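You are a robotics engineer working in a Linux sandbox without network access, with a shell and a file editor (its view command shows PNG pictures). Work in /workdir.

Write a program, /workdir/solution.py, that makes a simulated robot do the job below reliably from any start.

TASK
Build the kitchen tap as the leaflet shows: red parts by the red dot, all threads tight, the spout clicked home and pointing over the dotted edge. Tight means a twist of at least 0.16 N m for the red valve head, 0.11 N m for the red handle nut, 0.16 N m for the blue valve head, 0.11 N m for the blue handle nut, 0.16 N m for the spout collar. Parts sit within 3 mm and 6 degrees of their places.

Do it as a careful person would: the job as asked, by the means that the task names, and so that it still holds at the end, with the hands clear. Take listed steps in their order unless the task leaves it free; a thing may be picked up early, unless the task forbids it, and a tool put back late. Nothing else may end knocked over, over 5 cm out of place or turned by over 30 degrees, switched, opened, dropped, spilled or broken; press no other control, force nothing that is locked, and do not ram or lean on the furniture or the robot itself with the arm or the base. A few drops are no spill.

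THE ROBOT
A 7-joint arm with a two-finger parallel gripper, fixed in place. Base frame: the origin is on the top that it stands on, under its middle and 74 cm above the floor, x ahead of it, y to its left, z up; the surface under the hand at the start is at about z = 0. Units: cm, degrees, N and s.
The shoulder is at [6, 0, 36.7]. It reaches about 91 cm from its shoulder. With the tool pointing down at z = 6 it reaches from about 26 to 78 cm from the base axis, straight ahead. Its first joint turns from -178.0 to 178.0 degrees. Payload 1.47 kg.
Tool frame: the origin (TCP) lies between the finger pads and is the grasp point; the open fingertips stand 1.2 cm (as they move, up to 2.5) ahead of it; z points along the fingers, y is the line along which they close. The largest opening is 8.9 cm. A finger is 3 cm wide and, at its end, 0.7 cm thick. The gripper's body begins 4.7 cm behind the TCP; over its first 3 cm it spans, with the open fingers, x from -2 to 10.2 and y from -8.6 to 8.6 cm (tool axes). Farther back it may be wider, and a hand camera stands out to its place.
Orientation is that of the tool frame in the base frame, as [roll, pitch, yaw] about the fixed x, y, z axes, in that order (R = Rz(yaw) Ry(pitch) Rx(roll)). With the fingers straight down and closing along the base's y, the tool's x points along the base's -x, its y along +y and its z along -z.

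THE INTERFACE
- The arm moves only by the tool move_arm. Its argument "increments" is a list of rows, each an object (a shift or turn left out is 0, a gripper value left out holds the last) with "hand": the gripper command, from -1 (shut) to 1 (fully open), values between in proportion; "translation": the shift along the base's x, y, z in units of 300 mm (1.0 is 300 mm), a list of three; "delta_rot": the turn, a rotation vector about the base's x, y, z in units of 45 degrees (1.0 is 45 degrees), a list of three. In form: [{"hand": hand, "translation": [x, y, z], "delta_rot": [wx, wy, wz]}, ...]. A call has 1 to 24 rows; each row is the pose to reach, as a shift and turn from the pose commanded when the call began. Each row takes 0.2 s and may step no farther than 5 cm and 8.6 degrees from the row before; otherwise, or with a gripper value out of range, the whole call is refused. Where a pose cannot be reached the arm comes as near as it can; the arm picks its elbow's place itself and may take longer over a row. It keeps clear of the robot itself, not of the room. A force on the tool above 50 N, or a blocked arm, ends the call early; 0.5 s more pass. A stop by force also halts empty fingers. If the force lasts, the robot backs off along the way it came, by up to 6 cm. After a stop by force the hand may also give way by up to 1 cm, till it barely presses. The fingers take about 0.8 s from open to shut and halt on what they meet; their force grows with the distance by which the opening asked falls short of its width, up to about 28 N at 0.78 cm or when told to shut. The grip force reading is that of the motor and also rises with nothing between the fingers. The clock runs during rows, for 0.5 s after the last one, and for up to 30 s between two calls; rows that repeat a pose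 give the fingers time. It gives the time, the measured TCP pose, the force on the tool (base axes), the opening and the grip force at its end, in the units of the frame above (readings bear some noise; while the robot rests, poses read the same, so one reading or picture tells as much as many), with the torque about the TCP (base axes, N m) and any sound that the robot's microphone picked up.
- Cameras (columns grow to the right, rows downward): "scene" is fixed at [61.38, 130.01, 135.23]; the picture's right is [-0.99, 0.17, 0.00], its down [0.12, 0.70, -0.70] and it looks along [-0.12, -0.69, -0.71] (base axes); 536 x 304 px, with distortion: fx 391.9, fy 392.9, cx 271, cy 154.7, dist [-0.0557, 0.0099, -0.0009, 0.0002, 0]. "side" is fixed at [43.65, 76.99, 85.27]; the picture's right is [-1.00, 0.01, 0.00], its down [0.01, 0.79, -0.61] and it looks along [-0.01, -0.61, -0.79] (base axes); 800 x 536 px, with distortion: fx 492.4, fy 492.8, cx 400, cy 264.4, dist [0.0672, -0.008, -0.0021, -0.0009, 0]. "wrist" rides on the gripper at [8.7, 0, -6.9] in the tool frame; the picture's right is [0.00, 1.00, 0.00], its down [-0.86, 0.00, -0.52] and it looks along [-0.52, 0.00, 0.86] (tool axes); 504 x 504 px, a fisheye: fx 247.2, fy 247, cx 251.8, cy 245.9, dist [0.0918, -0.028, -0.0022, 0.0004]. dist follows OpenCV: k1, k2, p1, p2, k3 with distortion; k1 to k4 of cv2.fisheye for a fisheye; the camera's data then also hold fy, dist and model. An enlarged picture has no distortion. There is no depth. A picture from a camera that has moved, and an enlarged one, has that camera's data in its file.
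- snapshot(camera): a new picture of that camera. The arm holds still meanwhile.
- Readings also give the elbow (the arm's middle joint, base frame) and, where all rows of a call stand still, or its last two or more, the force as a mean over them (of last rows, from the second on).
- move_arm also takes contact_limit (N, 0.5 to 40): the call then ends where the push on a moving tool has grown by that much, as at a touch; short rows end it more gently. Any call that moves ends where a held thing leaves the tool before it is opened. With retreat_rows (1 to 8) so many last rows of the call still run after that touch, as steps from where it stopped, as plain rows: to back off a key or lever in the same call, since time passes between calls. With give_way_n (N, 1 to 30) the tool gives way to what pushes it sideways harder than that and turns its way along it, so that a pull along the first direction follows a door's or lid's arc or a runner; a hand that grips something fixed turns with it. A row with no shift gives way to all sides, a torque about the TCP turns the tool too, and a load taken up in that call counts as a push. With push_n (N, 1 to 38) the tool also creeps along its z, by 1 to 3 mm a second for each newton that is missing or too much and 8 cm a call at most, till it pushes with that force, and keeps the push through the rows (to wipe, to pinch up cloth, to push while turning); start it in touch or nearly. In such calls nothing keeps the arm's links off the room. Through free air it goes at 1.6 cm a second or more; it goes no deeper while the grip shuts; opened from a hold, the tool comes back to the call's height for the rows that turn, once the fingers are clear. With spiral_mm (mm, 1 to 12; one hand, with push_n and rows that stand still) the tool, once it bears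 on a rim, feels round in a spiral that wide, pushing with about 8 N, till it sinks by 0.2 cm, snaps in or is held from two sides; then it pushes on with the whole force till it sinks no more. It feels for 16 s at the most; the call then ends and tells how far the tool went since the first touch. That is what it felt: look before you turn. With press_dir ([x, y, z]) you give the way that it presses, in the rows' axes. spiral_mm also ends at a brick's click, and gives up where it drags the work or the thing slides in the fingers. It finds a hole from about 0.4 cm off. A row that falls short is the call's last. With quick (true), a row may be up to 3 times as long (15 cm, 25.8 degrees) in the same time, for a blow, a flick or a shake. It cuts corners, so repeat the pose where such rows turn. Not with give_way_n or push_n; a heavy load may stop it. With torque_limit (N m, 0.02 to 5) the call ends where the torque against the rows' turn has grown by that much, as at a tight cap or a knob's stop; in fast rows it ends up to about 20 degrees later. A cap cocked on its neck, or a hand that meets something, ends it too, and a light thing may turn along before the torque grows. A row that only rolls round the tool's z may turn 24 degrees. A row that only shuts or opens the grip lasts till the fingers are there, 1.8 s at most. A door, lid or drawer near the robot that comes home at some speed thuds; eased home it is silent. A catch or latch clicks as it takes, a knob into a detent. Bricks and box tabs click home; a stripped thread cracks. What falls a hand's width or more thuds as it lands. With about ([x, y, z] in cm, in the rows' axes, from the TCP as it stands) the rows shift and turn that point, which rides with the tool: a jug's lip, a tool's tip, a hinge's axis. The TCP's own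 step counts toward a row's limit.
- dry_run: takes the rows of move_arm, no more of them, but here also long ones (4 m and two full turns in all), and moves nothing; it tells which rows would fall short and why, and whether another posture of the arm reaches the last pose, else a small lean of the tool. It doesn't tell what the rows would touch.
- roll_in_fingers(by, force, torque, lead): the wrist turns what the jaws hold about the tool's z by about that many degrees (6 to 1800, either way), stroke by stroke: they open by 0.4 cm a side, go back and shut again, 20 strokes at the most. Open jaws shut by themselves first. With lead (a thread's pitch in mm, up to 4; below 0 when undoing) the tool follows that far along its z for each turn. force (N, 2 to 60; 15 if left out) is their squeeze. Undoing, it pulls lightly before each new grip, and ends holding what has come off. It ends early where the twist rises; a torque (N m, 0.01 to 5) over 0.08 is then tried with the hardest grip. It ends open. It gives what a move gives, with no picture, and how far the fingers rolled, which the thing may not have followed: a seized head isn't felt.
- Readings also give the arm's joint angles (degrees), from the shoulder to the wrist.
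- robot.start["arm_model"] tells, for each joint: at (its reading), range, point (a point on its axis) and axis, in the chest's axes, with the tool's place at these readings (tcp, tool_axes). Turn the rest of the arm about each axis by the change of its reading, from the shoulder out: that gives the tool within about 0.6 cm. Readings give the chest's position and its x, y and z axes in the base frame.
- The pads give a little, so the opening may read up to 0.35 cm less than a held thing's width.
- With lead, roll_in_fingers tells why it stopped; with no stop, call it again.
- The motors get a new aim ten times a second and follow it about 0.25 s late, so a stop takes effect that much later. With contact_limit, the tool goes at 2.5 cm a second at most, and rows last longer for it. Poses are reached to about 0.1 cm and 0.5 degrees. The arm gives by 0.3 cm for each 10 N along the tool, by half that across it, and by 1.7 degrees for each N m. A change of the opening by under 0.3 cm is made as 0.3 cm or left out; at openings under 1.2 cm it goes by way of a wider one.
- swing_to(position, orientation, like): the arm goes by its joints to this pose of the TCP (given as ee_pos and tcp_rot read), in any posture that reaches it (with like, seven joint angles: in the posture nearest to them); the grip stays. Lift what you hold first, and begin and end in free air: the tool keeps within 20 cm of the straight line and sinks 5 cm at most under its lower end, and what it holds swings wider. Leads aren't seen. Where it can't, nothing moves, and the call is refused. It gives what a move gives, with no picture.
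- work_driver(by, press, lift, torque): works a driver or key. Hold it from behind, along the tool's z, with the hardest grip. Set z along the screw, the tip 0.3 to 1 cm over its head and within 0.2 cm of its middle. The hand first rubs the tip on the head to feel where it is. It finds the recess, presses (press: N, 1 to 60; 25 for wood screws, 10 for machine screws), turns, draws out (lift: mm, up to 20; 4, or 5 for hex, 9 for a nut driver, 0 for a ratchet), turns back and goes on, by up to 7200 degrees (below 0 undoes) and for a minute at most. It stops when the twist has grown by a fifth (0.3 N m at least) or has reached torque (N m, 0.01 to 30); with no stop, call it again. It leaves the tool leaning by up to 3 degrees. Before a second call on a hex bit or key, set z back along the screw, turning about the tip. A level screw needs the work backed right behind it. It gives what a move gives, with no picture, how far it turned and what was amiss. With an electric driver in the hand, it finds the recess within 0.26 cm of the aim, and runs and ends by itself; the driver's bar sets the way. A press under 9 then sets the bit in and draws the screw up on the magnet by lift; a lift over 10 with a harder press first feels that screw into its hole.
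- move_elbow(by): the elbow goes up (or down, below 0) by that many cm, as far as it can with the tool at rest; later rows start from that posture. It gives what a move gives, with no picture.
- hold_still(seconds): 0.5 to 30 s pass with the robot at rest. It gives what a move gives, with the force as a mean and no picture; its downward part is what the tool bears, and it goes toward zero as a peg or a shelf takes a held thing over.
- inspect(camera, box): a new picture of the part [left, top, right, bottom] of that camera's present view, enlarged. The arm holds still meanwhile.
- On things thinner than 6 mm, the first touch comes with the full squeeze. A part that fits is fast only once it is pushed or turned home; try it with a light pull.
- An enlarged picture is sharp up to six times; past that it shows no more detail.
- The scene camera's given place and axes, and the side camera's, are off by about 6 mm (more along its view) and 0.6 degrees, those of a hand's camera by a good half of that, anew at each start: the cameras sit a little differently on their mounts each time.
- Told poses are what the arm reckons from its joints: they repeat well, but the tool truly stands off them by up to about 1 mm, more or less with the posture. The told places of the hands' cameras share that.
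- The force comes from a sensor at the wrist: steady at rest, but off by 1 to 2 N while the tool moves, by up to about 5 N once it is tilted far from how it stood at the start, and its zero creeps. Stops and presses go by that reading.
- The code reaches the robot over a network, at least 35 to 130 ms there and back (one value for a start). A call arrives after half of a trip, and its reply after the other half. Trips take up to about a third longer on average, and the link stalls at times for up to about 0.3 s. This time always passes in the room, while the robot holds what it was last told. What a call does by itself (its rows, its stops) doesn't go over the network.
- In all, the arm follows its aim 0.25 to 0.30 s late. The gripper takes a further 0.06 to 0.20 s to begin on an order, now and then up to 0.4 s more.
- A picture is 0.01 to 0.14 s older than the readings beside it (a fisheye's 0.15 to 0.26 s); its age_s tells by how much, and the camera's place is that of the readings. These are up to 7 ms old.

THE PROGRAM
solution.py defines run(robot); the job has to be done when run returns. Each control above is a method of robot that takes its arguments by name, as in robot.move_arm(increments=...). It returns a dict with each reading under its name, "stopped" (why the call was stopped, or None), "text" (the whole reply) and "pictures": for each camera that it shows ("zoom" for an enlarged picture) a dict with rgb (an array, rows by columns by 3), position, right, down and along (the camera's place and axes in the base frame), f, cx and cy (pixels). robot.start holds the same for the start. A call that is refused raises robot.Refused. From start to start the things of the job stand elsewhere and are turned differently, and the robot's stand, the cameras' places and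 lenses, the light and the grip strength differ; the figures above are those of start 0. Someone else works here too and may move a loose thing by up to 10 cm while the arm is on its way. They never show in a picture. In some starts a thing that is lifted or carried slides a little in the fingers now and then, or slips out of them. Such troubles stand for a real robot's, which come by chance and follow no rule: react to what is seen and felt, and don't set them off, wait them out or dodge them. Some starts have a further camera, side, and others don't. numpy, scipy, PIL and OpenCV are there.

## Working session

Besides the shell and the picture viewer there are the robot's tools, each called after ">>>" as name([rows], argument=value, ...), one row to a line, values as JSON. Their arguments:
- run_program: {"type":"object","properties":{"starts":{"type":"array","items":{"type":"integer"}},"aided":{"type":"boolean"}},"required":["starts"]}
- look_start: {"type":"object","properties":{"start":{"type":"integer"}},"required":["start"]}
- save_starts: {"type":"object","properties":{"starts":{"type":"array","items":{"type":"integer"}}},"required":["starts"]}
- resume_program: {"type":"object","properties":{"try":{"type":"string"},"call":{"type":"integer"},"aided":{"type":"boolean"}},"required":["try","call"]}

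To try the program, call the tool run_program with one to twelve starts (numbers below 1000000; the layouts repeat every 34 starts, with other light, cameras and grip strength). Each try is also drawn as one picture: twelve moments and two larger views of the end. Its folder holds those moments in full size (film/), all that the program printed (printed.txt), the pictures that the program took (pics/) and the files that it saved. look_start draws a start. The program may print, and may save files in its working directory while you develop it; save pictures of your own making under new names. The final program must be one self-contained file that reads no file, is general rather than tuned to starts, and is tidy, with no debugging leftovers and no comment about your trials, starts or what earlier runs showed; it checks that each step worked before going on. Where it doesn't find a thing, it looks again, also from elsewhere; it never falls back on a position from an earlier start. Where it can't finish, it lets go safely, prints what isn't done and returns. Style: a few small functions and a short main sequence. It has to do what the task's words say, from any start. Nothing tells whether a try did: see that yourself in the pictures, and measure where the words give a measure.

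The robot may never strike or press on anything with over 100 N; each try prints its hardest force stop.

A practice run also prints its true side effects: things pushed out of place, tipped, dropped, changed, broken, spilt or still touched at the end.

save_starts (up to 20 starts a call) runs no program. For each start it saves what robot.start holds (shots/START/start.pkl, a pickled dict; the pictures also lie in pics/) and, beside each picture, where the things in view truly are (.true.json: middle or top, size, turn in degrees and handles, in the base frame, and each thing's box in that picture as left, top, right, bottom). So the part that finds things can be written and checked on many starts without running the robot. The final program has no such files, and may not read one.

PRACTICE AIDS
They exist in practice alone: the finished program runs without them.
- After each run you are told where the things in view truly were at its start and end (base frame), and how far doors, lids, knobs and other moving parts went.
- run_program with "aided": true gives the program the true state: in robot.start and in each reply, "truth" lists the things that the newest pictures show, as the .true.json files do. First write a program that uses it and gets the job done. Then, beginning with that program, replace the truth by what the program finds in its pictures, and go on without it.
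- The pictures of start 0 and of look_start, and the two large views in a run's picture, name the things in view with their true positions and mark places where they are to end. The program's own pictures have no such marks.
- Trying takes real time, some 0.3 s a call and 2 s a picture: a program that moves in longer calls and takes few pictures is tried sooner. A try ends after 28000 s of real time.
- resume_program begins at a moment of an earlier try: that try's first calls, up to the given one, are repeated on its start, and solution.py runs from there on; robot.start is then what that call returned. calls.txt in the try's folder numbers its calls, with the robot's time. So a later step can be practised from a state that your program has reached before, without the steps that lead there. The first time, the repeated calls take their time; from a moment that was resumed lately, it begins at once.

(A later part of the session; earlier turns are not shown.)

View /tmp/m.png

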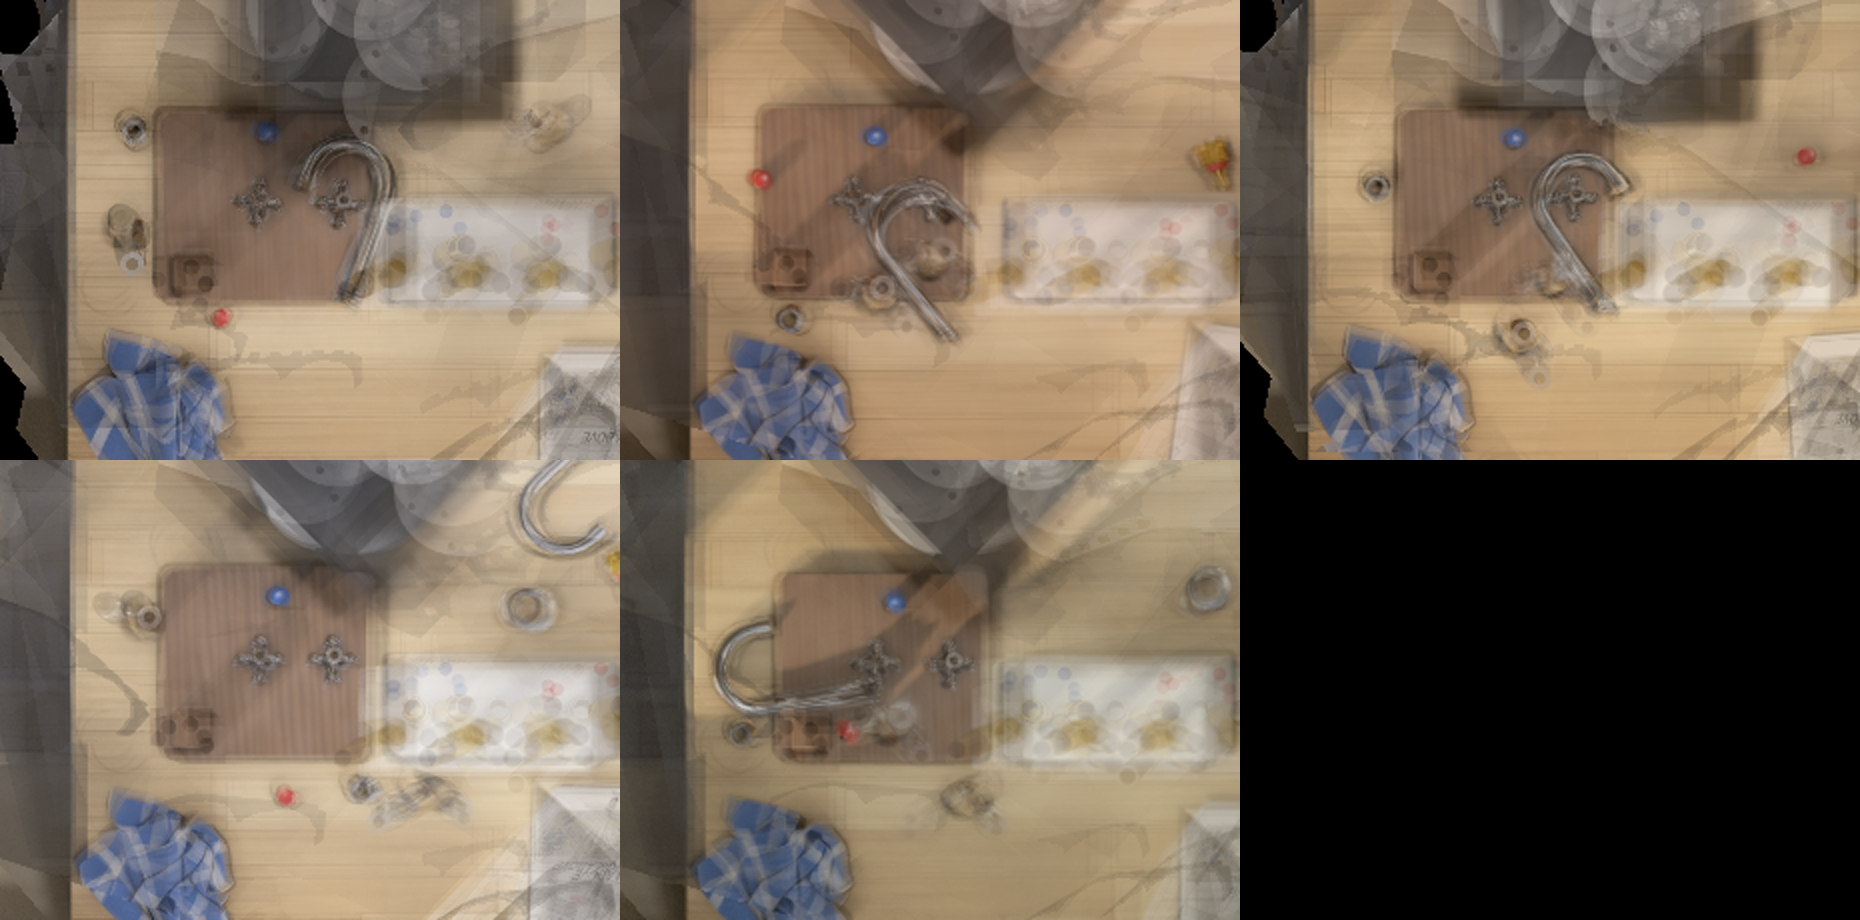

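```bash
cd /workdir && ls && wc -l src/* && cat skip.json limit.txt && cat dbg.py
```

```text
__pycache__
a.txt
b.txt
bench0.pkl
bench1.pkl
bench10.pkl
bench11.pkl
bench13.pkl
bench14.pkl
bench16.pkl
bench18.pkl
bench2.pkl
bench23.pkl
bench25.pkl
bench27.pkl
bench31.pkl
bench4.pkl
bench5.pkl
bench7.pkl
build.sh
cal0.npy
cal11.npy
cal14.npy
cal4.npy
dbg.py
dev.py
dv.py
e1.py
e2.py
e3.py
e4.py
e5.py
e6.py
e7.py
e8.py
ed.py
held.pkl
lg.sh
lib0.py
limit.txt
meas.py
mont.py
orth.py
pics
py
rows0.pkl
rows13.pkl
runs
s1.py
s10.py
s11.py
s12.py
s13.py
s14.py
s15.py
s16.py
s17.py
s18.py
s19.py
s2.py
s20.py
s21.py
s22.py
s23.py
s24.py
s25.py
s26.py
s3.py
s30.py
s31.py
s32.py
s33.py
s34.py
s35.py
s36.py
s37.py
s38.py
s39.py
s4.py
s40.py
s41.py
s5.py
s6.py
s7.py
s7b.py
s8.py
s9.py
shots
skip.json
solution.py
src
src_bak1
src_bak2
src_bak3
src_bak4
src_bak5
src_bak6
start0
t.png
t2.png
tap.py
taps.pkl
truth.py
v1.py
v2.py
v3.py
v4.py
   137 src/p1_geometry.py
   312 src/p2_shapes.py
   196 src/p3_vision.py
   393 src/p4_finding.py
   292 src/p5_arm.py
   179 src/p6_looking.py
   196 src/p7_planning.py
   424 src/p8_handling.py
  2129 total
{"35": [0, 1, 2, 3, 4, 5, 6, 7, 8, 9, 10, 11, 12, 13, 14, 15, 16], "drop35": [[17, 30]], "37": [0, 1, 2, 3, 4, 5, 6, 7, 8, 9, 10, 11, 12, 13, 14, 15, 16], "drop37": [[17, 22]], "40": [0, 1, 2, 3, 4, 5, 6, 7, 8, 9, 10, 11, 12, 13, 14, 15, 16], "drop40": [[17, 14]], "42": [0, 1, 2, 3, 4, 5, 6, 7, 8, 9, 10, 11, 12, 13, 14, 15, 16], "drop42": [[17, 7]], "43": [0, 1, 2, 3, 4, 5, 6, 7, 8, 9, 10, 11, 12, 13, 14, 15, 16], "drop43": [[17, 36]], "38": [0, 1, 2, 3, 4, 5, 6, 7, 9, 10, 11, 12, 13, 14, 15, 16], "54": [0, 1, 2, 8, 9, 10, 11, 12, 13, 14, 15, 16, 17], "44": [0, 1, 2, 3, 4, 5, 6, 7, 9, 10, 11, 12, 13, 14, 15, 16]}1800 2
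"development logging; lines that use it are stripped from the final program"
import re,os,sys,time,pickle,numpy as np,cv2
np.set_printoptions(precision=2,suppress=True,linewidth=250,legacy='1.25')
LIVE='/runs/' in os.getcwd(); T0=time.time(); clock=[0]; count=[0]
LIMIT=[float(v) for v in open('/workdir/limit.txt').read().split()]; troubles=[0]
def say(*x):
    x=[round(float(v),2) if isinstance(v,(float,np.floating)) else v for v in x]
    if LIVE:
        with open('log.txt','a') as f: print(*x,file=f)
        if x[0]=='TROUBLE': troubles[0]+=1
        if time.time()-T0>LIMIT[0] or troubles[0]>=(LIMIT[1] if re.search(r"start(35|37|40|42|43)$",os.getcwd()) else 10): raise RuntimeError('dev limit')
    elif os.environ.get('SAY'): print(*x)
def extra(r): return ' '.join(l for l in r['text'].split('\n') if not re.match(r'(clock|ee_pos|tcp_rot|force|torque|opening|grasp_force|joint|elbow|chest|mean|stopped in)',l))[:200]
def draw(view,shape,pose,size=300):
    im=(255*(view.rgb[...,::-1]/255.)**.8).astype(np.uint8); k=size/im.shape[1]; im=cv2.resize(im,(size,size),interpolation=cv2.INTER_AREA)
    p=shape.outline((view.eye-pose[:3,3])@pose[:3,:3])[0]
    for u in (view.project(p[::3]@pose[:3,:3].T+pose[:3,3])+.5)*k-.5:
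        if abs(u).max()<3000: cv2.circle(im,(int(u[0]*16),int(u[1]*16)),9,(0,255,0),-1,cv2.LINE_AA,4)
    return im
def keep(views,thing,tag=''):
    if not LIVE: return
    SH=sys._getframe(1).f_globals['SHAPES']; os.makedirs('k',exist_ok=True)
    for v in views:
        im=draw(v,SH[thing.name],thing.pose); cv2.putText(im,f'{count[0]} {tag} {thing.name} {thing.score:.2f}',(2,12),0,.45,(0,0,255)); cv2.imwrite(f'k/{count[0]:03d}.jpg',im)
        pickle.dump(dict(name=thing.name,pose=thing.pose,tag=tag,v=dict(pose=v.pose,f=v.f,centre=v.centre,pixel=v.pixel,jpg=cv2.imencode('.png',v.rgb)[1],clear=np.packbits(v.clear))),open(f'k/{count[0]:03d}.pkl','wb')); count[0]+=1
    say('   [k',count[0]-1,']')
def keep_views(views,bench):
    if LIVE: pickle.dump((bench.tap,[dict(pose=v.pose,f=v.f,centre=v.centre,pixel=v.pixel,jpg=cv2.imencode('.png',v.rgb)[1],clear=np.packbits(v.clear)) for v in views]),open(f'survey{bench.surveys}.pkl','wb'))
def state(arm,bench,tag):
    "what a resumed run needs"
    say('==',tag,'clock',arm.reply['clock'],'real',int(time.time()-T0))
    if LIVE:
        os.makedirs('st',exist_ok=True); d=dict(bench.__dict__); d.pop('guesses',0)
        for k in('loose','fitted','doubtful'): d[k]=[t.__dict__ for t in d[k]]
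        pickle.dump(dict(bench=d,mount=arm.mount,aim=arm.aim,asked=arm.asked,clock=arm.reply['clock']),open(f"st/{arm.reply['clock']:07.1f}.pkl",'wb'))
```

```bash
cd /workdir && cat src/p1* src/p2*
```

```text
"""Builds the kitchen tap of the leaflet.

Lengths are in cm and angles in degrees. A pose is a 4 x 4 matrix in the base frame; a part's own
frame lies in its middle, with z along its axis, upward as it sits on the tap.
"""
import collections
import contextlib
import dataclasses
import functools
import itertools

import cv2
import numpy as np
from scipy.spatial.transform import Rotation
import sys; sys.path.insert(0, '/workdir'); from dbg import say, extra, keep, keep_views, state  #D

X, Y, Z = np.eye(3)
FLAT = X + Y
inverse = np.linalg.inv


class Trouble(Exception):
    """A step did not go as it should."""


class Lost(Trouble):
    """A step that there is no point in trying again."""


# ---------------------------------------------------------------- geometry

def norm(v):
    return np.sqrt(np.einsum("...i,...i", v, v))


def unit(v):
    return v / (norm(v)[..., None] + 1e-12)


def wrap(angle, period=360):
    return (angle + period / 2) % period - period / 2


def heading(v):
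    return np.degrees(np.arctan2(v[..., 1], v[..., 0]))


def angle_between(a, b):
    return np.degrees(np.arccos(np.clip((unit(a) * unit(b)).sum(-1), -1, 1)))


def shift(v):
    pose = np.tile(np.eye(4), np.shape(v)[:-1] + (1, 1))
    pose[..., :3, 3] = v
    return pose


def turn(axis, angle=1.0):
    vector = np.asarray(angle, float)[..., None] * axis
    pose = np.tile(np.eye(4), vector.shape[:-1] + (1, 1))
    matrices = Rotation.from_rotvec(vector.reshape(-1, 3), degrees=True).as_matrix()
    pose[..., :3, :3] = matrices.reshape(vector.shape[:-1] + (3, 3))
    return pose


def turn_between(start, end):
    """The rotation vector, in base axes, that leads from one pose to the other."""
    change = end[..., :3, :3] @ np.swapaxes(start[..., :3, :3], -1, -2)
    return Rotation.from_matrix(change).as_rotvec(degrees=True)


def place_of(pose):
    return pose[..., :3, 3]


def axis_of(pose):
    return pose[..., :3, 2]


def tilt_of(pose):
    return angle_between(axis_of(pose), Z)


def carry(pose, points):
    """Points given in the pose's frame, in the outer frame."""
    return points @ np.swapaxes(pose[..., :3, :3], -1, -2) + pose[..., None, :3, 3]


def local(pose, points):
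    return (points - pose[:3, 3]) @ pose[:3, :3]


def turned(pose, vector):
    """The pose, turned in place by a rotation vector in base axes."""
    return shift(place_of(pose)) @ turn(vector) @ shift(-place_of(pose)) @ pose


def aligned(pose, axis):
    """The pose, turned the shortest way till its z lies along the axis."""
    hinge = unit(np.cross(axis_of(pose), axis) + 1e-9 * X)
    return turned(pose, hinge * angle_between(axis_of(pose), axis))


def grid(*ranges):
    return np.stack(np.meshgrid(*ranges, indexing="ij"), -1).reshape(-1, len(ranges))


def disc(radius, step):
    line = np.arange(-round(radius / step), round(radius / step) + 1) * step
    points = grid(line, line, [0.0])
    return points[norm(points) <= radius + step / 2]


def box(pose, half, corner=0.0):
    """An obstacle; with corners rounded by its half width it is a cylinder."""
    return pose, np.array(half, float), corner


def cylinder(pose, radius, low, high):
    return box(pose @ shift(Z * (low + high) / 2), (radius, radius, (high - low) / 2), radius)


def distances(obstacles, points, within=3.0):
    """How far the points lie from the nearest obstacle; beyond the given range it may be infinite."""
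    least = np.full(points.shape[:-1], np.inf)
    for pose, half, corner in obstacles:
        near = norm(points - place_of(pose)) < norm(half) + within
        beyond = abs(local(pose, points[near])) - half
        aside = np.maximum(norm(np.maximum(beyond[:, :2] + corner, 0)) - corner, 0)
        least[near] = np.minimum(least[near], np.hypot(aside, np.maximum(beyond[:, 2], 0)))
    return least


def gaps(obstacles, poses, balls):
    """How far each ball (x, y, z, radius), riding on each pose, stays off the table and the obstacles."""
    points = carry(poses, balls[:, :3])
    return np.minimum(points[..., 2], distances(obstacles, points, balls[:, 3] + 3)) - balls[:, 3]


# ---------------------------------------------------------------- what the things look like

BRASS, RED, BLUE, PLAIN = range(4)
CELL = 0.02
RAY_STEPS = np.geomspace(0.08, 6, 24)[:, None]


class Shape:
    """Sharp edges, round walls whose outline depends on the view, and coloured spots."""

    def __init__(self, spacing=0.1, round_about_z=False):
        self.spacing, self.round_about_z = spacing, round_about_z
        self.edges, self.walls, self.spots = np.zeros((0, 7)), np.zeros((0, 10)), np.zeros((0, 7))
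        self.solid, self.centres = None, np.zeros((1, 3))

    def add_line(self, corners, weight=1.0):
        for a, b in zip(np.array(corners[:-1], float), np.array(corners[1:], float)):
            count = int(norm(b - a) / self.spacing) + 1
            points = a + np.outer((np.arange(count) + 0.5) / count, b - a)
            rest = np.tile([*unit(b - a), weight * norm(b - a) / count], (count, 1))
            self.edges = np.vstack([self.edges, np.hstack([points, rest])])

    def add_rim(self, pose, radius, weight=1.0):
        count = max(12, int(2 * np.pi * radius / self.spacing))
        ring = turn(Z, np.arange(count) * 360 / count)
        weights = np.full((count, 1), weight * 2 * np.pi * radius / count)
        rows = [carry(pose, ring[:, :3, 0] * radius), ring[:, :3, 1] @ pose[:3, :3].T, weights]
        self.edges = np.vstack([self.edges, np.hstack(rows)])

    def add_wall(self, pose, profile, weight=1.0):
        """Profile rows are radius, height and, if the stretch from there on is fainter, its weight."""
        for a, b in zip(profile[:-1], profile[1:]):
            step = np.subtract(b[:2], a[:2])
            count = int(norm(step) / self.spacing) + 1
            share = weight * (a[2] if len(a) > 2 else 1) * norm(step) / count
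            for k in range(count if step[1] > 0 else 0):
                radius, height = a[:2] + step * (k + 0.5) / count
                centre = place_of(pose) + axis_of(pose) * height
                row = [*centre, *axis_of(pose), radius, *unit(step)[::-1] * [1, -1], share]
                self.walls = np.vstack([self.walls, row])

    def add_spots(self, pose, radius, slope, colour):
        """A ring of spots whose surface faces outward (slope 0), up (90) or down (-90)."""
        ring = turn(Z, np.arange(0, 360, 30))[:, :3, 0]
        normals = ring * np.cos(np.radians(slope)) + Z * np.sin(np.radians(slope))
        rows = [carry(pose, ring * radius), normals @ pose[:3, :3].T, np.full((12, 1), colour)]
        self.spots = np.vstack([self.spots, np.hstack(rows)])

    def set_solid(self, profile):
        """The turned body, one about each of the centres, that hides what lies behind it."""
        solid = np.zeros((1000, 200), np.uint8)
        cv2.fillPoly(solid, [np.int32([[p[0] / CELL, p[1] / CELL + 500] for p in profile])], 1)
        self.solid = cv2.erode(solid, np.ones((5, 5))) > 0

    def hidden(self, points, rays):
        if self.solid is None:
            return np.zeros(len(points), bool)
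        nearest = self.centres[norm(points[:, None] - self.centres).argmin(1)]
        along = (points - nearest)[:, None] + rays[:, None] * RAY_STEPS
        rows = np.clip(along[..., 2] / CELL + 500, 0, 999).astype(int)
        columns = np.clip(norm(along[..., :2]) / CELL, 0, 199).astype(int)
        return self.solid[rows, columns].any(1)

    def outline(self, eye):
        """The edges seen from the eye: their points, the directions across them, their weights."""
        centre, axis, (radius, outward, upward, share) = *np.split(self.walls[:, :6], 2, 1), self.walls[:, 6:].T
        height = ((eye - centre) * axis).sum(1)
        facing = eye - centre - axis * height[:, None]
        cosine = (radius - upward * height / outward) / (norm(facing) + 1e-9)
        rows = [self.edges]
        for side in (-1, 1):
            sine = side * np.sqrt(np.clip(1 - cosine ** 2, 0, 1))
            out = unit(facing) * cosine[:, None] + np.cross(axis, unit(facing)) * sine[:, None]
            points, normals = centre + out * radius[:, None], out * outward[:, None] + axis * upward[:, None]
            tangents = np.cross(normals, unit(eye - points))
            rising = abs((tangents * (axis * outward[:, None] - out * upward[:, None])).sum(1))
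            weights = share * np.where(self.round_about_z, rising, np.maximum(rising, 0.7))
            rows.append(np.column_stack([points, tangents, weights])[abs(cosine) < 1])
        points, tangents, weights = np.split(np.vstack(rows), [3, 6], 1)
        rays = unit(eye - points)
        across = np.cross(tangents, rays)
        seen = ~self.hidden(points, rays)
        return points[seen], unit(across)[seen], (weights[:, 0] * norm(across))[seen]

    def visible_spots(self, eye):
        rays = unit(eye - self.spots[:, :3])
        seen = ((rays * self.spots[:, 3:6]).sum(1) > 0.3) & ~self.hidden(self.spots[:, :3], rays)
        return self.spots[seen, :3], self.spots[seen, 6].astype(int)


def turned_shape(profile, rims, spots, wall=1.0):
    """A part made on a lathe. Heights count from its foot; rims are (radius, height, weight)."""
    shape = Shape(round_about_z=True)
    shape.foot = -max(p[1] for p in profile) / 2
    shape.profile = [(p[0], p[1] + shape.foot, *p[2:]) for p in profile]
    shape.add_wall(np.eye(4), shape.profile, wall)
    shape.set_solid(shape.profile)
    for radius, height, weight in rims:
        shape.add_rim(shift(Z * (height + shape.foot)), radius, weight)
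    for radius, height, slope, colour in spots:
        shape.add_spots(shift(Z * (height + shape.foot)), radius, slope, colour)
    return shape


def head_shape(colour):
    return turned_shape(
        [(0, 1), (1.24, 1), (1.24, 0), (1.6, 0), (1.6, 1), (1.45, 1, 0), (1.45, 2.7), (1.1, 2.7), (1.1, 3.4),
         (0.94, 3.6), (0.6, 3.6), (0.6, 4.1), (0.45, 4.1), (0.45, 5.7), (0.29, 5.7), (0.29, 6.52), (0.2, 6.6), (0, 6.6)],
        [(1.25, 0, 1), (1.59, 0.02, 1), (1.59, 0.99, 0.5), (1.1, 2.7, 0.7), (1.1, 3.4, 0.5), (0.94, 3.6, 0.5),
         (0.6, 3.6, 0.7), (0.59, 4.06, 0.5), (0.44, 5.66, 0.7), (0.21, 6.6, 1)],
        [(1.6, 0.5, 0, BRASS), (1.45, 1.8, 0, BRASS), (1.3, 2.7, 90, BRASS), (0.45, 4.9, 0, BRASS),
         (1.42, 0, -90, BRASS), (1.1, 3.0, 0, colour), (1.1, 3.2, 0, colour), (0.8, 3.6, 90, colour)])


def nut_shape(colour):
    return turned_shape(
        [(0, 1), (0.3, 1), (0.3, 0), (1.12, 0, 0.5), (1.12, 1), (1.04, 1.05), (1.04, 1.3), (0.8, 1.46),
         (0.4, 1.57), (0, 1.6)],
        [(0.32, 0, 1), (1.12, 0, 0.7), (1.06, 1.05, 0.7), (1.04, 1.3, 1)],
        [(0.8, 1.46, 60, colour), (0.5, 1.55, 75, colour), (1.04, 1.2, 0, colour), (0.7, 0, -90, PLAIN)])


def handle_shape():
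    shape = turned_shape([(0.5, 0), (1.05, 0, 0.3), (1.05, 1.55), (1, 1.6), (0.5, 1.6)],
                         [(0.5, 1.6, 2), (1.04, 1.58, 1), (0.5, 0, 1), (1.02, 0.03, 0.3)], [(0.8, 1.6, 90, PLAIN)])
    shape.round_about_z = False
    ball = [(0.52 * np.sin(a), 2.3 - 0.52 * np.cos(a)) for a in np.linspace(0.7, 3.1, 14)]
    for spin in range(0, 360, 90):
        shape.add_wall(turn(Z, spin) @ shift(Z * 0.15) @ turn(Y, 90), [(0.33, 1.1)] + ball, 0.6)
    return shape


def spout_bend(angle):
    """The place on the spout's bow at this angle from the stem, with z along the tube."""
    return shift(X * 5) @ turn(Y, angle) @ shift(X * -5)


def spout_shape(stem_only):
    """The spout's frame lies where its stem begins to bend, with x towards the outlet."""
    shape = Shape(0.25, stem_only)
    shape.foot = -13.5
    shape.add_wall(np.eye(4), [(0.85, -9.7), (0.85, 0)])
    if stem_only:
        return shape
    for angle in np.arange(3.75, 180, 7.5):
        shape.add_wall(spout_bend(angle), [(0.85, -0.33), (0.85, 0.33)])
    shape.add_wall(shift(X * 10), [(1.03, -2.4), (1.03, -0.6)])
    for height in (-2.4, -0.6):
        shape.add_rim(shift([10, 0, height]), 1.03, 0.4)
    return shape


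LOWER_SEAL = -12.9
SPOUT_MARKS = np.array([(0, 0, -3), (0, 0, -12), (5, 0, 5), (10, 0, -1)])
SOCKET_PITCH, DECK, SHOULDER, MOUTH = 9.0, 4.5, 7.1, 8.2
BOARD = np.array([13, 12, 1.2])
LEAFLET_LEAN = turn(X, 29)
DOT = np.array([9.1, 5.08, DECK])


def rectangle(half_x, half_y, corner=0.0):
    """A rectangle without its rounded corners."""
    shape = Shape(0.3)
    for side in (-1, 1):
        shape.add_line([(corner - half_x, side * half_y, 0), (half_x - corner, side * half_y, 0)])
        shape.add_line([(side * half_x, corner - half_y, 0), (side * half_x, half_y - corner, 0)])
    return shape


def leaflet_shape():
    shape = Shape(0.5)
    shape.add_line(carry(LEAFLET_LEAN, np.array([(-21, 0, 30), (-21, 0, 0), (21, 0, 0), (21, 0, 30)])))
    return shape


def tap_shape(with_sockets):
    """The body, with x from the blue to the red socket and y towards the dots; z counts from the table."""
    shape = Shape() if with_sockets else rectangle(13.5, 6, 0.8)
    shape.edges[:, :3] += [0, 1.14, DECK - 0.12]
    shape.centres = np.outer([-1, 0, 1], X * SOCKET_PITCH)
    profile = [(0, DECK), (1.5, DECK), (1.5, 7), (1.4, SHOULDER), (1.18, SHOULDER), (1.18, 8.1), (1.1, MOUTH),
               (0.935, MOUTH), (0.935, 5), (0, 5)]
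    shape.set_solid(profile)
    for centre in shape.centres if with_sockets else ():
        shape.add_wall(shift(centre), profile[1:3])
        for radius, height, weight in [(0.935, MOUTH, 2), (1.5, 7, 0.5), (1.5, DECK, 0.7)]:
            shape.add_rim(shift(centre + Z * height), radius, weight)
    for side, colour in ((-1, BLUE), (1, RED)):
        shape.add_rim(shift(DOT * [side, 1, 1]), 0.75, 1 if with_sockets else 3)
    return shape


SHAPES = {
    "rosette": turned_shape(
        [(1.56, 0), (2.8, 0), (2.8, 0.83), (2.5, 1), (2, 1.1), (1.56, 1.11)],
        [(1.56, 1.11, 1.5), (2.8, 0.83, 1), (1.56, 0, 1), (2.8, 0, 0.3)], [(2.1, 1.1, 90, PLAIN)], 0.4),
    "plunger": turned_shape(
        [(0, 0), (0.86, 0), (0.86, 0.86), (0.3, 0.86), (0.3, 3.68), (0.2, 3.8), (0, 3.8)],
        [(0.86, 0.04, 0.6), (0.86, 0.48, 0.5), (0.86, 0.86, 1), (0.3, 3.68, 1), (0.2, 3.8, 0.5)],
        [(0.6, 0.86, 90, BRASS), (0.3, 2, 0, BRASS), (0.3, 3, 0, BRASS)]),
    "gasket": turned_shape(
        [(1.23, 0), (1.5, 0), (1.5, 0.3), (1.23, 0.3)],
        [(1.23, 0.27, 1), (1.23, 0.03, 1), (1.5, 0.03, 1), (1.5, 0.27, 1)], [(1.37, 0.3, 90, RED)]),
    "red head": head_shape(RED),
    "blue head": head_shape(BLUE),
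    "collar": turned_shape(
        [(1.24, 0), (1.8, 0), (1.8, 1.14), (1.34, 1.88), (1, 1.88), (0.93, 1), (1.24, 1)],
        [(1, 1.88, 1.5), (1.34, 1.88, 1.5), (1.8, 1.14, 0.7), (1.8, 0, 0.5), (1.24, 0, 1), (0.95, 1, 0.5)],
        [(1.17, 1.88, 90, PLAIN), (1.8, 0.6, 0, PLAIN), (1.5, 0, -90, PLAIN)], 0.4),
    "shroud": turned_shape(
        [(1.85, 0), (2.14, 0), (2.04, 3), (1.98, 3.9), (1.87, 4.45), (1.7, 4.9), (1.34, 5.5), (0.7, 5.5), (0.7, 5),
         (1.2, 5), (1.7, 3)],
        [(1.34, 5.5, 1.5), (0.7, 5.5, 1.5), (2.14, 0, 0.5), (1.9, 0, 1)],
        [(1, 5.5, 90, PLAIN), (2.1, 2, 0, PLAIN)], 0.5),
    "handle": handle_shape(),
    "red nut": nut_shape(RED),
    "blue nut": nut_shape(BLUE),
    "spout": spout_shape(False),
    "stem": spout_shape(True),
    "board": rectangle(*BOARD[:2], 1.5),
    "leaflet": leaflet_shape(),
    "deck": tap_shape(False),
    "sockets": tap_shape(True),
}



# ---------------------------------------------------------------- how the parts go together

@dataclasses.dataclass
class Kind:
    """Heights on the tap are those of the part's foot, counted from the table."""
    bulk: list  # cylinders round the part: radius, from and to which height
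    tilts: tuple  # at which tilts it may come to rest
    width: float  # between the fingers
    grips: list  # height on the part, and depth between the fingers
    entry: float  # where it first meets the tap
    caught: float  # from where on it may be let go
    seat: float  # where it ends
    probe: tuple  # the opening at which the fingertips land on it, and at which height on it
    twist: float = 0  # N m to which it is screwed down
    lead: float = 0  # mm by which its thread sinks in a turn
    pinch: float = 0  # the opening asked to hold it


HEAD = Kind([(1.6, 0, 2.7), (1.1, 2.7, 3.6), (0.55, 3.6, 6.6)], (0, 92, 106), 3.2, [(1.85, 0.7)],
            9.7, 8.4, 7.4, (0, 6.6), 0.22, 2)
NUT = Kind([(1.13, 0, 1.6)], (0, 38, 90, 180), 2.26, [(0.7, 0.45)], 14, 13.9, 13.1, (0, 1.6), 0.15, 1)
KINDS = {
    "rosette": Kind([(2.8, 0, 1.1)], (0, 12, 22, 180), 5.6, [(0.65, 0.55)], MOUTH, 6.7, 4.7, (4, 1.1)),
    "plunger": Kind([(0.86, 0, 0.86), (0.3, 0.86, 3.8)], (0, 95), 0.6, [(3.4, 0.7)], MOUTH, 7, 5.9, (0, 3.8)),
    "gasket": Kind([(1.5, 0, 0.3)], (0, 20), 3, [(0.1, 0.25)], MOUTH, 7.52, 7.15, (2.7, 0.3), pinch=2.6),
    "collar": Kind([(1.8, 0, 1.88)], (0, 25, 90, 180), 3.6, [(0.7, 0.5)], MOUTH, 8.4, 7.4, (0, 1.88), 0.22, 2),
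    "blue head": HEAD,
    "red head": HEAD,
    "shroud": Kind([(2.14, 0, 5.5)], (0, 20, 92, 180), 4.2, [(2.8, 0.8)], 14, 7.6, 5.85, (1.5, 5.5)),
    "handle": Kind([(2.8, 0.4, 1.6)], (0, 180), 4.4, [(0.95, 0.7)], 14, 12.6, 11.5, (1.3, 1.6)),
    "blue nut": NUT,
    "red nut": NUT,
    "spout": Kind([(0.85, 0, 13.5)], (0,), 1.7, [(11.5, 0.8)], 9.3, 8.5, 5.85, (0, 19.3)),
}
SPOUT_IN_BLOCK = dataclasses.replace(KINDS["spout"], entry=4.7, caught=3.5, seat=1.2)
BLUE_SIDE, MIDDLE, RED_SIDE = -1, 0, 1
SIDES = {BLUE_SIDE: "by the blue dot", MIDDLE: "in the middle", RED_SIDE: "by the red dot"}
LEAFLET = [
    ("rosette", BLUE_SIDE), ("rosette", MIDDLE), ("rosette", RED_SIDE),
    ("plunger", BLUE_SIDE), ("plunger", RED_SIDE),
    ("gasket", BLUE_SIDE), ("gasket", MIDDLE), ("gasket", RED_SIDE),
    ("collar", MIDDLE), ("blue head", BLUE_SIDE), ("red head", RED_SIDE),
    ("shroud", BLUE_SIDE), ("shroud", RED_SIDE),
    ("handle", BLUE_SIDE), ("handle", RED_SIDE),
    ("blue nut", BLUE_SIDE), ("red nut", RED_SIDE),
    ("spout", MIDDLE),
]


@dataclasses.dataclass(eq=False)
class Thing:
    name: str
    pose: np.ndarray
    score: float = 1.0
    failures: int = 0

    @property
    def kind(self):
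        return KINDS[self.name]

    def obstacles(self):
        if self.name == "handle":
            return [box(self.pose @ turn(Z, 45), (2.15, 2.15, 0.8), 0.5)]
        foot = self.pose @ shift(Z * SHAPES[self.name].foot)
        bends = np.arange(15, 200, 30) if self.name == "spout" else ()
        return ([cylinder(foot, *piece) for piece in self.kind.bulk]
                + [cylinder(self.pose @ spout_bend(angle), 0.9, -1.4, 1.4) for angle in bends])

    def balls(self):
        """Balls along the axes of its obstacles."""
        return np.array([[*carry(pose, Z[None] * height)[0], half[0]] for pose, half, _ in self.obstacles()
                         for height in np.linspace(-1, 1, int(half[2]) + 2) * max(half[2] - half[0], 0)])

    def hull(self):
        """Small balls all over its obstacles."""
        ring = turn(Z, np.arange(0, 360, 45))[:, :3, 0]
        points = np.vstack([carry(pose, ring * half[0] + Z * height) for pose, half, _ in self.obstacles()
                            for height in np.linspace(-1, 1, int(half[2] / 1.5) + 2) * half[2]])
        return np.column_stack([points, np.full(len(points), 0.2)])


def obstacles_of(things):
    return [obstacle for thing in things for obstacle in thing.obstacles()]
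```

```bash
cd /workdir && cat src/p3* 
```

```text
# ---------------------------------------------------------------- seeing

BINS = 8
FAINT = 0.04


class View:
    """An enlarged wrist picture, with what the matching needs of it."""

    def __init__(self, picture, distance, mount, hand=()):
        self.told = shift(picture["position"])
        self.told[:3, :3] = np.array([picture["right"], picture["down"], picture["along"]]).T
        self.pose, self.rgb = self.told @ mount, picture["rgb"]
        self.f, self.centre = picture["f"], np.array([picture["cx"], picture["cy"]])
        self.pixel, self.clear = distance / self.f, np.ones(self.rgb.shape[:2], np.uint8)
        for *centre, radius in hand:
            ring = carry(aligned(shift(centre), self.eye - centre) @ turn(Z, np.arange(0, 360, 30)), X[None] * radius)[:, 0]
            if local(self.pose, ring)[:, 2].min() > 1:
                cv2.fillConvexPoly(self.clear, np.int32(self.project(ring)), 0)

    @property
    def eye(self):
        return place_of(self.pose)

    def project(self, points):
        seen = local(self.pose, points)
        return seen[..., :2] / np.maximum(seen[..., 2:], 1e-3) * self.f + self.centre

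    def shows(self, points, margin=2):
        """Which of the points lie in the picture, and not behind the hand."""
        pixels = self.project(points)
        inside = np.clip(pixels, margin, np.array(self.rgb.shape[1::-1]) - 1 - margin)
        return (inside == pixels).all(-1) & (self.clear[inside[..., 1].astype(int), inside[..., 0].astype(int)] > 0)

    def logs(self, zoom=1.0):
        small = cv2.resize(self.rgb, None, fx=zoom, fy=zoom, interpolation=cv2.INTER_AREA)
        return np.log(blur(np.float32(small), 0.7 if self.pixel / zoom > 0.04 else 1.2) + 8)

    def packed_logs(self):
        return np.int16(self.logs() * 4096)

    def sample(self, points):
        pixels = np.float32(self.project(points))
        return cv2.remap(self.packed_logs, pixels, None, cv2.INTER_LINEAR, borderMode=cv2.BORDER_REPLICATE) / 4096

    def coarse(self):
        """The zoom of a coarse copy, and its maps: edges by direction, then the colours."""
        zoom = min(1.0, self.pixel / 0.07)
        logs = self.logs(zoom)
        down, right = np.gradient(logs, axis=(0, 1))
        slopes = [norm(right * np.cos(a) + down * np.sin(a)) for a in np.arange(BINS) * np.float32(np.pi / BINS)]
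        maps = [saturate(slopes[k] - slopes[k - BINS // 2]) for k in range(BINS)]
        maps = [blur(cv2.dilate(m, np.ones((2, 2)), anchor=(0, 0)) + cv2.dilate(m, np.ones((2, 2))), 0.7) / 2
                for m in maps] + colours(logs)
        return zoom, np.uint8(np.array(maps) * 255)


def blur(image, width):
    return cv2.GaussianBlur(image, (0, 0), width)


def saturate(slope):
    slope = np.maximum(slope, 0)
    return slope / (slope + FAINT)


def colours(logs):
    """How much each pixel is brass (which may glare), red, blue or none of them."""
    warm, yellow = logs[..., 0] - logs[..., 1], logs[..., 1] - logs[..., 2]
    brass, red, blue, glare = (np.clip(share, 0, 1) for share in (
        (yellow - 0.5 * warm - 0.33) / 0.2, (warm - 0.8 * yellow - 0.17) / 0.15, (-warm - yellow - 0.25) / 0.3,
        (logs[..., 1] - 5.3) / 0.15))
    return [np.maximum(brass, 0.8 * glare), red, blue, 1 - np.maximum(np.maximum(brass / 2, red), blue)]


def edges_in(view, shape, pose, span):
    """For the shape's outline at this pose: how far off the picture's edges lie, and how clear they are."""
    points, across, weights = shape.outline(local(pose, view.eye))
    points, across = carry(pose, points), across @ pose[:3, :3].T
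    shown = view.shows(points, 4)
    points, across, weights = points[shown], across[shown], weights[shown]
    if len(points) == 0:
        return points, across, weights, weights, weights
    count = int(span / view.pixel) + 2
    steps = np.arange(-count, count + 1) * view.pixel
    lines = points[:, None] + across[:, None] * steps[:, None]
    along = np.cross(across, unit(view.eye - points))[:, None] * view.pixel
    before, after = view.sample(lines - along), view.sample(lines + along)
    slope = norm(np.gradient(before + after, axis=1)) / 2
    clear = saturate(slope - norm(after - before) / 2)
    peak = (slope >= np.roll(slope, 1, 1)) & (slope >= np.roll(slope, -1, 1))
    best = (peak * clear * np.exp(-(steps / (span + view.pixel)) ** 2))[:, 1:-1].argmax(1) + 1
    rows = np.arange(len(best))
    low, top, high = slope[rows, best - 1], slope[rows, best], slope[rows, best + 1]
    offsets = steps[best] + view.pixel * np.clip((high - low) / (2 * (2 * top - low - high) + 1e-9), -1, 1)
    return points, across, weights, offsets, clear[rows, best] * peak[rows, best]


def fit(shape, pose, views, spans=(0.2, 0.12, 0.08, 0.05), slack=(2, 2, 2, 30, 30, 30), calibrate=False):
    """Moves the pose, by about its slack at most, till the outline lies on the pictures' edges.

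    Gives the pose and how well it fits, from 0 to 1. To calibrate, the camera's mount is moved as well.
    """
    slack = np.array([*slack, *np.array([0.3, 0.3, 0.3, 0.4, 0.4, 0.4]) * (1 if calibrate else 1e-6)])
    stiffness, moved = np.diag((0.02 / slack) ** 2), np.zeros(12)
    for span in spans:
        rows = []
        for view in views:
            points, across, weights, offsets, clear = edges_in(view, shape, pose, span)
            swing, sway = (np.radians(np.cross(points - c, across)) for c in (place_of(pose), view.eye))
            axes, noise = view.pose[:3, :3], np.hypot(span / 3, view.pixel / 2)
            rows.append(np.column_stack([across, swing, -across @ axes, -sway @ axes, offsets,
                                         weights * clear * (0.02 / noise) ** 2 * 10, np.full(len(clear), noise)]))
        rows = np.vstack(rows)
        effect, (offsets, weights, noise), step = rows[:, :12], rows[:, 12:].T, np.zeros(12)
        for _ in range(5):
            trust = effect.T * weights / (1 + ((offsets - effect @ step) / noise) ** 2)
            step = np.linalg.solve(trust @ effect + stiffness, trust @ offsets - stiffness @ moved)
        pose, moved = shift(step[:3]) @ turned(pose, step[3:6]), moved + step
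        for view in views if calibrate else ():
            view.pose = view.pose @ shift(step[6:9]) @ turn(step[9:])
    return pose, mean_of_best([agreement(view, shape, pose) for view in views])


def agreement(view, shape, pose):
    """How well one picture bears out the shape at this pose: its edges in all directions, and its colours."""
    _, across, weights, offsets, clear = edges_in(view, shape, pose, 0.03)
    if weights.sum() < 1:
        return np.nan
    matched = weights * clear * np.exp(-(offsets / np.hypot(0.05, view.pixel)) ** 2)
    across = unit(across @ view.pose[:3, :2])
    wanted = (across.T * weights) @ across + np.eye(2) * weights.sum() / 100
    edges = np.linalg.eigvals(np.linalg.solve(wanted, (across.T * matched) @ across)).real.min()
    spots, colour = shape.visible_spots(local(pose, view.eye))
    shown = view.shows(carry(pose, spots))
    if not shown.any():
        return edges
    shares = np.array(colours(view.sample(carry(pose, spots[shown])[None])[0]))
    return edges * (0.3 + 0.7 * min(shares[c, colour[shown] == c].mean() for c in set(colour[shown])))


def mean_of_best(scores):
    """The mean over the better views: in some of them something may be in the way."""
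    scores = sorted((score for score in scores if not np.isnan(score)), reverse=True)
    return float(np.mean(scores[:np.clip(len(scores) - 1, 2, 3)])) if scores else 0.0


@functools.lru_cache(maxsize=4000)
def template(shape, polar, azimuth):
    """Twice twenty points of the outline, for two directions, and twelve coloured spots, as seen from this direction."""
    eye = axis_of(turn(Z, azimuth) @ turn(Y, max(polar, 2))) * 40
    points, across, weights = shape.outline(eye)
    sideways = (across @ turn(Z, azimuth)[:3, 1]) ** 2
    chosen = np.hstack([np.searchsorted(np.cumsum(share), (np.arange(20) + 0.5) / 20 * share.sum())
                        for share in (weights * (0.02 + sideways), weights * (1.02 - sideways))])
    spots, colour = shape.visible_spots(eye)
    if len(spots) == 0:
        spots, colour = np.zeros((1, 3)), np.array([PLAIN])
    picked = np.linspace(0, len(spots) - 1, 12).round().astype(int)
    return np.vstack([points[chosen], spots[picked]]), across[chosen], colour[picked]


def coarse_scores(view, shape, poses, offsets):
    """How well each pose, shifted by each offset, lies on the picture's edges and colours."""
    toward = unit(np.einsum("nij,ni->nj", poses[:, :3, :3], view.eye - place_of(poses)))
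    azimuth = heading(toward)
    if shape.round_about_z:
        poses, azimuth = poses @ turn(Z, azimuth), azimuth * 0
    keys = zip(np.round(angle_between(toward, Z) / 4) * 4, np.round(azimuth / 15) * 15)
    points, across, colour = (np.array(column) for column in zip(*(template(shape, *key) for key in keys)))
    points = carry(poses, points)
    pixels = view.project(points)
    across = view.project(points[:, :40] + 0.01 * across @ np.swapaxes(poses[:, :3, :3], 1, 2)) - pixels[:, :40]
    layer = np.hstack([np.round(heading(across) / 180 * BINS).astype(int) % BINS, BINS + colour])
    zoom, maps = view.coarse
    middle = points.mean((0, 1))
    strides = [1, maps.shape[2]]
    slides = np.int32(np.round((view.project(middle + offsets) - view.project(middle)) * zoom) @ strides)
    cells = np.clip(np.round((pixels + 0.5) * zoom - 0.5), 0, np.array(maps.shape[:0:-1]) - 1) @ strides
    values = maps.take(np.int32(layer * maps[0].size + cells)[..., None] + slides, mode="clip")
    upright, level, tint = (part.sum(1, np.uint16) / (255 * part.shape[1]) for part in np.split(values, [20, 40], 1))
    return np.minimum(upright, level) * (0.3 + 0.7 * tint)


def search(shape, poses, offsets, views, count=3):
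    """The few best of the poses, each at its best offset, with their coarse scores."""
    found = []
    for portion in np.array_split(poses, len(poses) // 300 + 1):
        scores = np.sort([coarse_scores(view, shape, portion, offsets) for view in views], 0)
        scores = scores[int(len(views) > 2):].mean(0)
        found += zip(shift(offsets[scores.argmax(1)]) @ portion, scores.max(1))
    return sorted(found, key=lambda result: -result[1])[:count]
```

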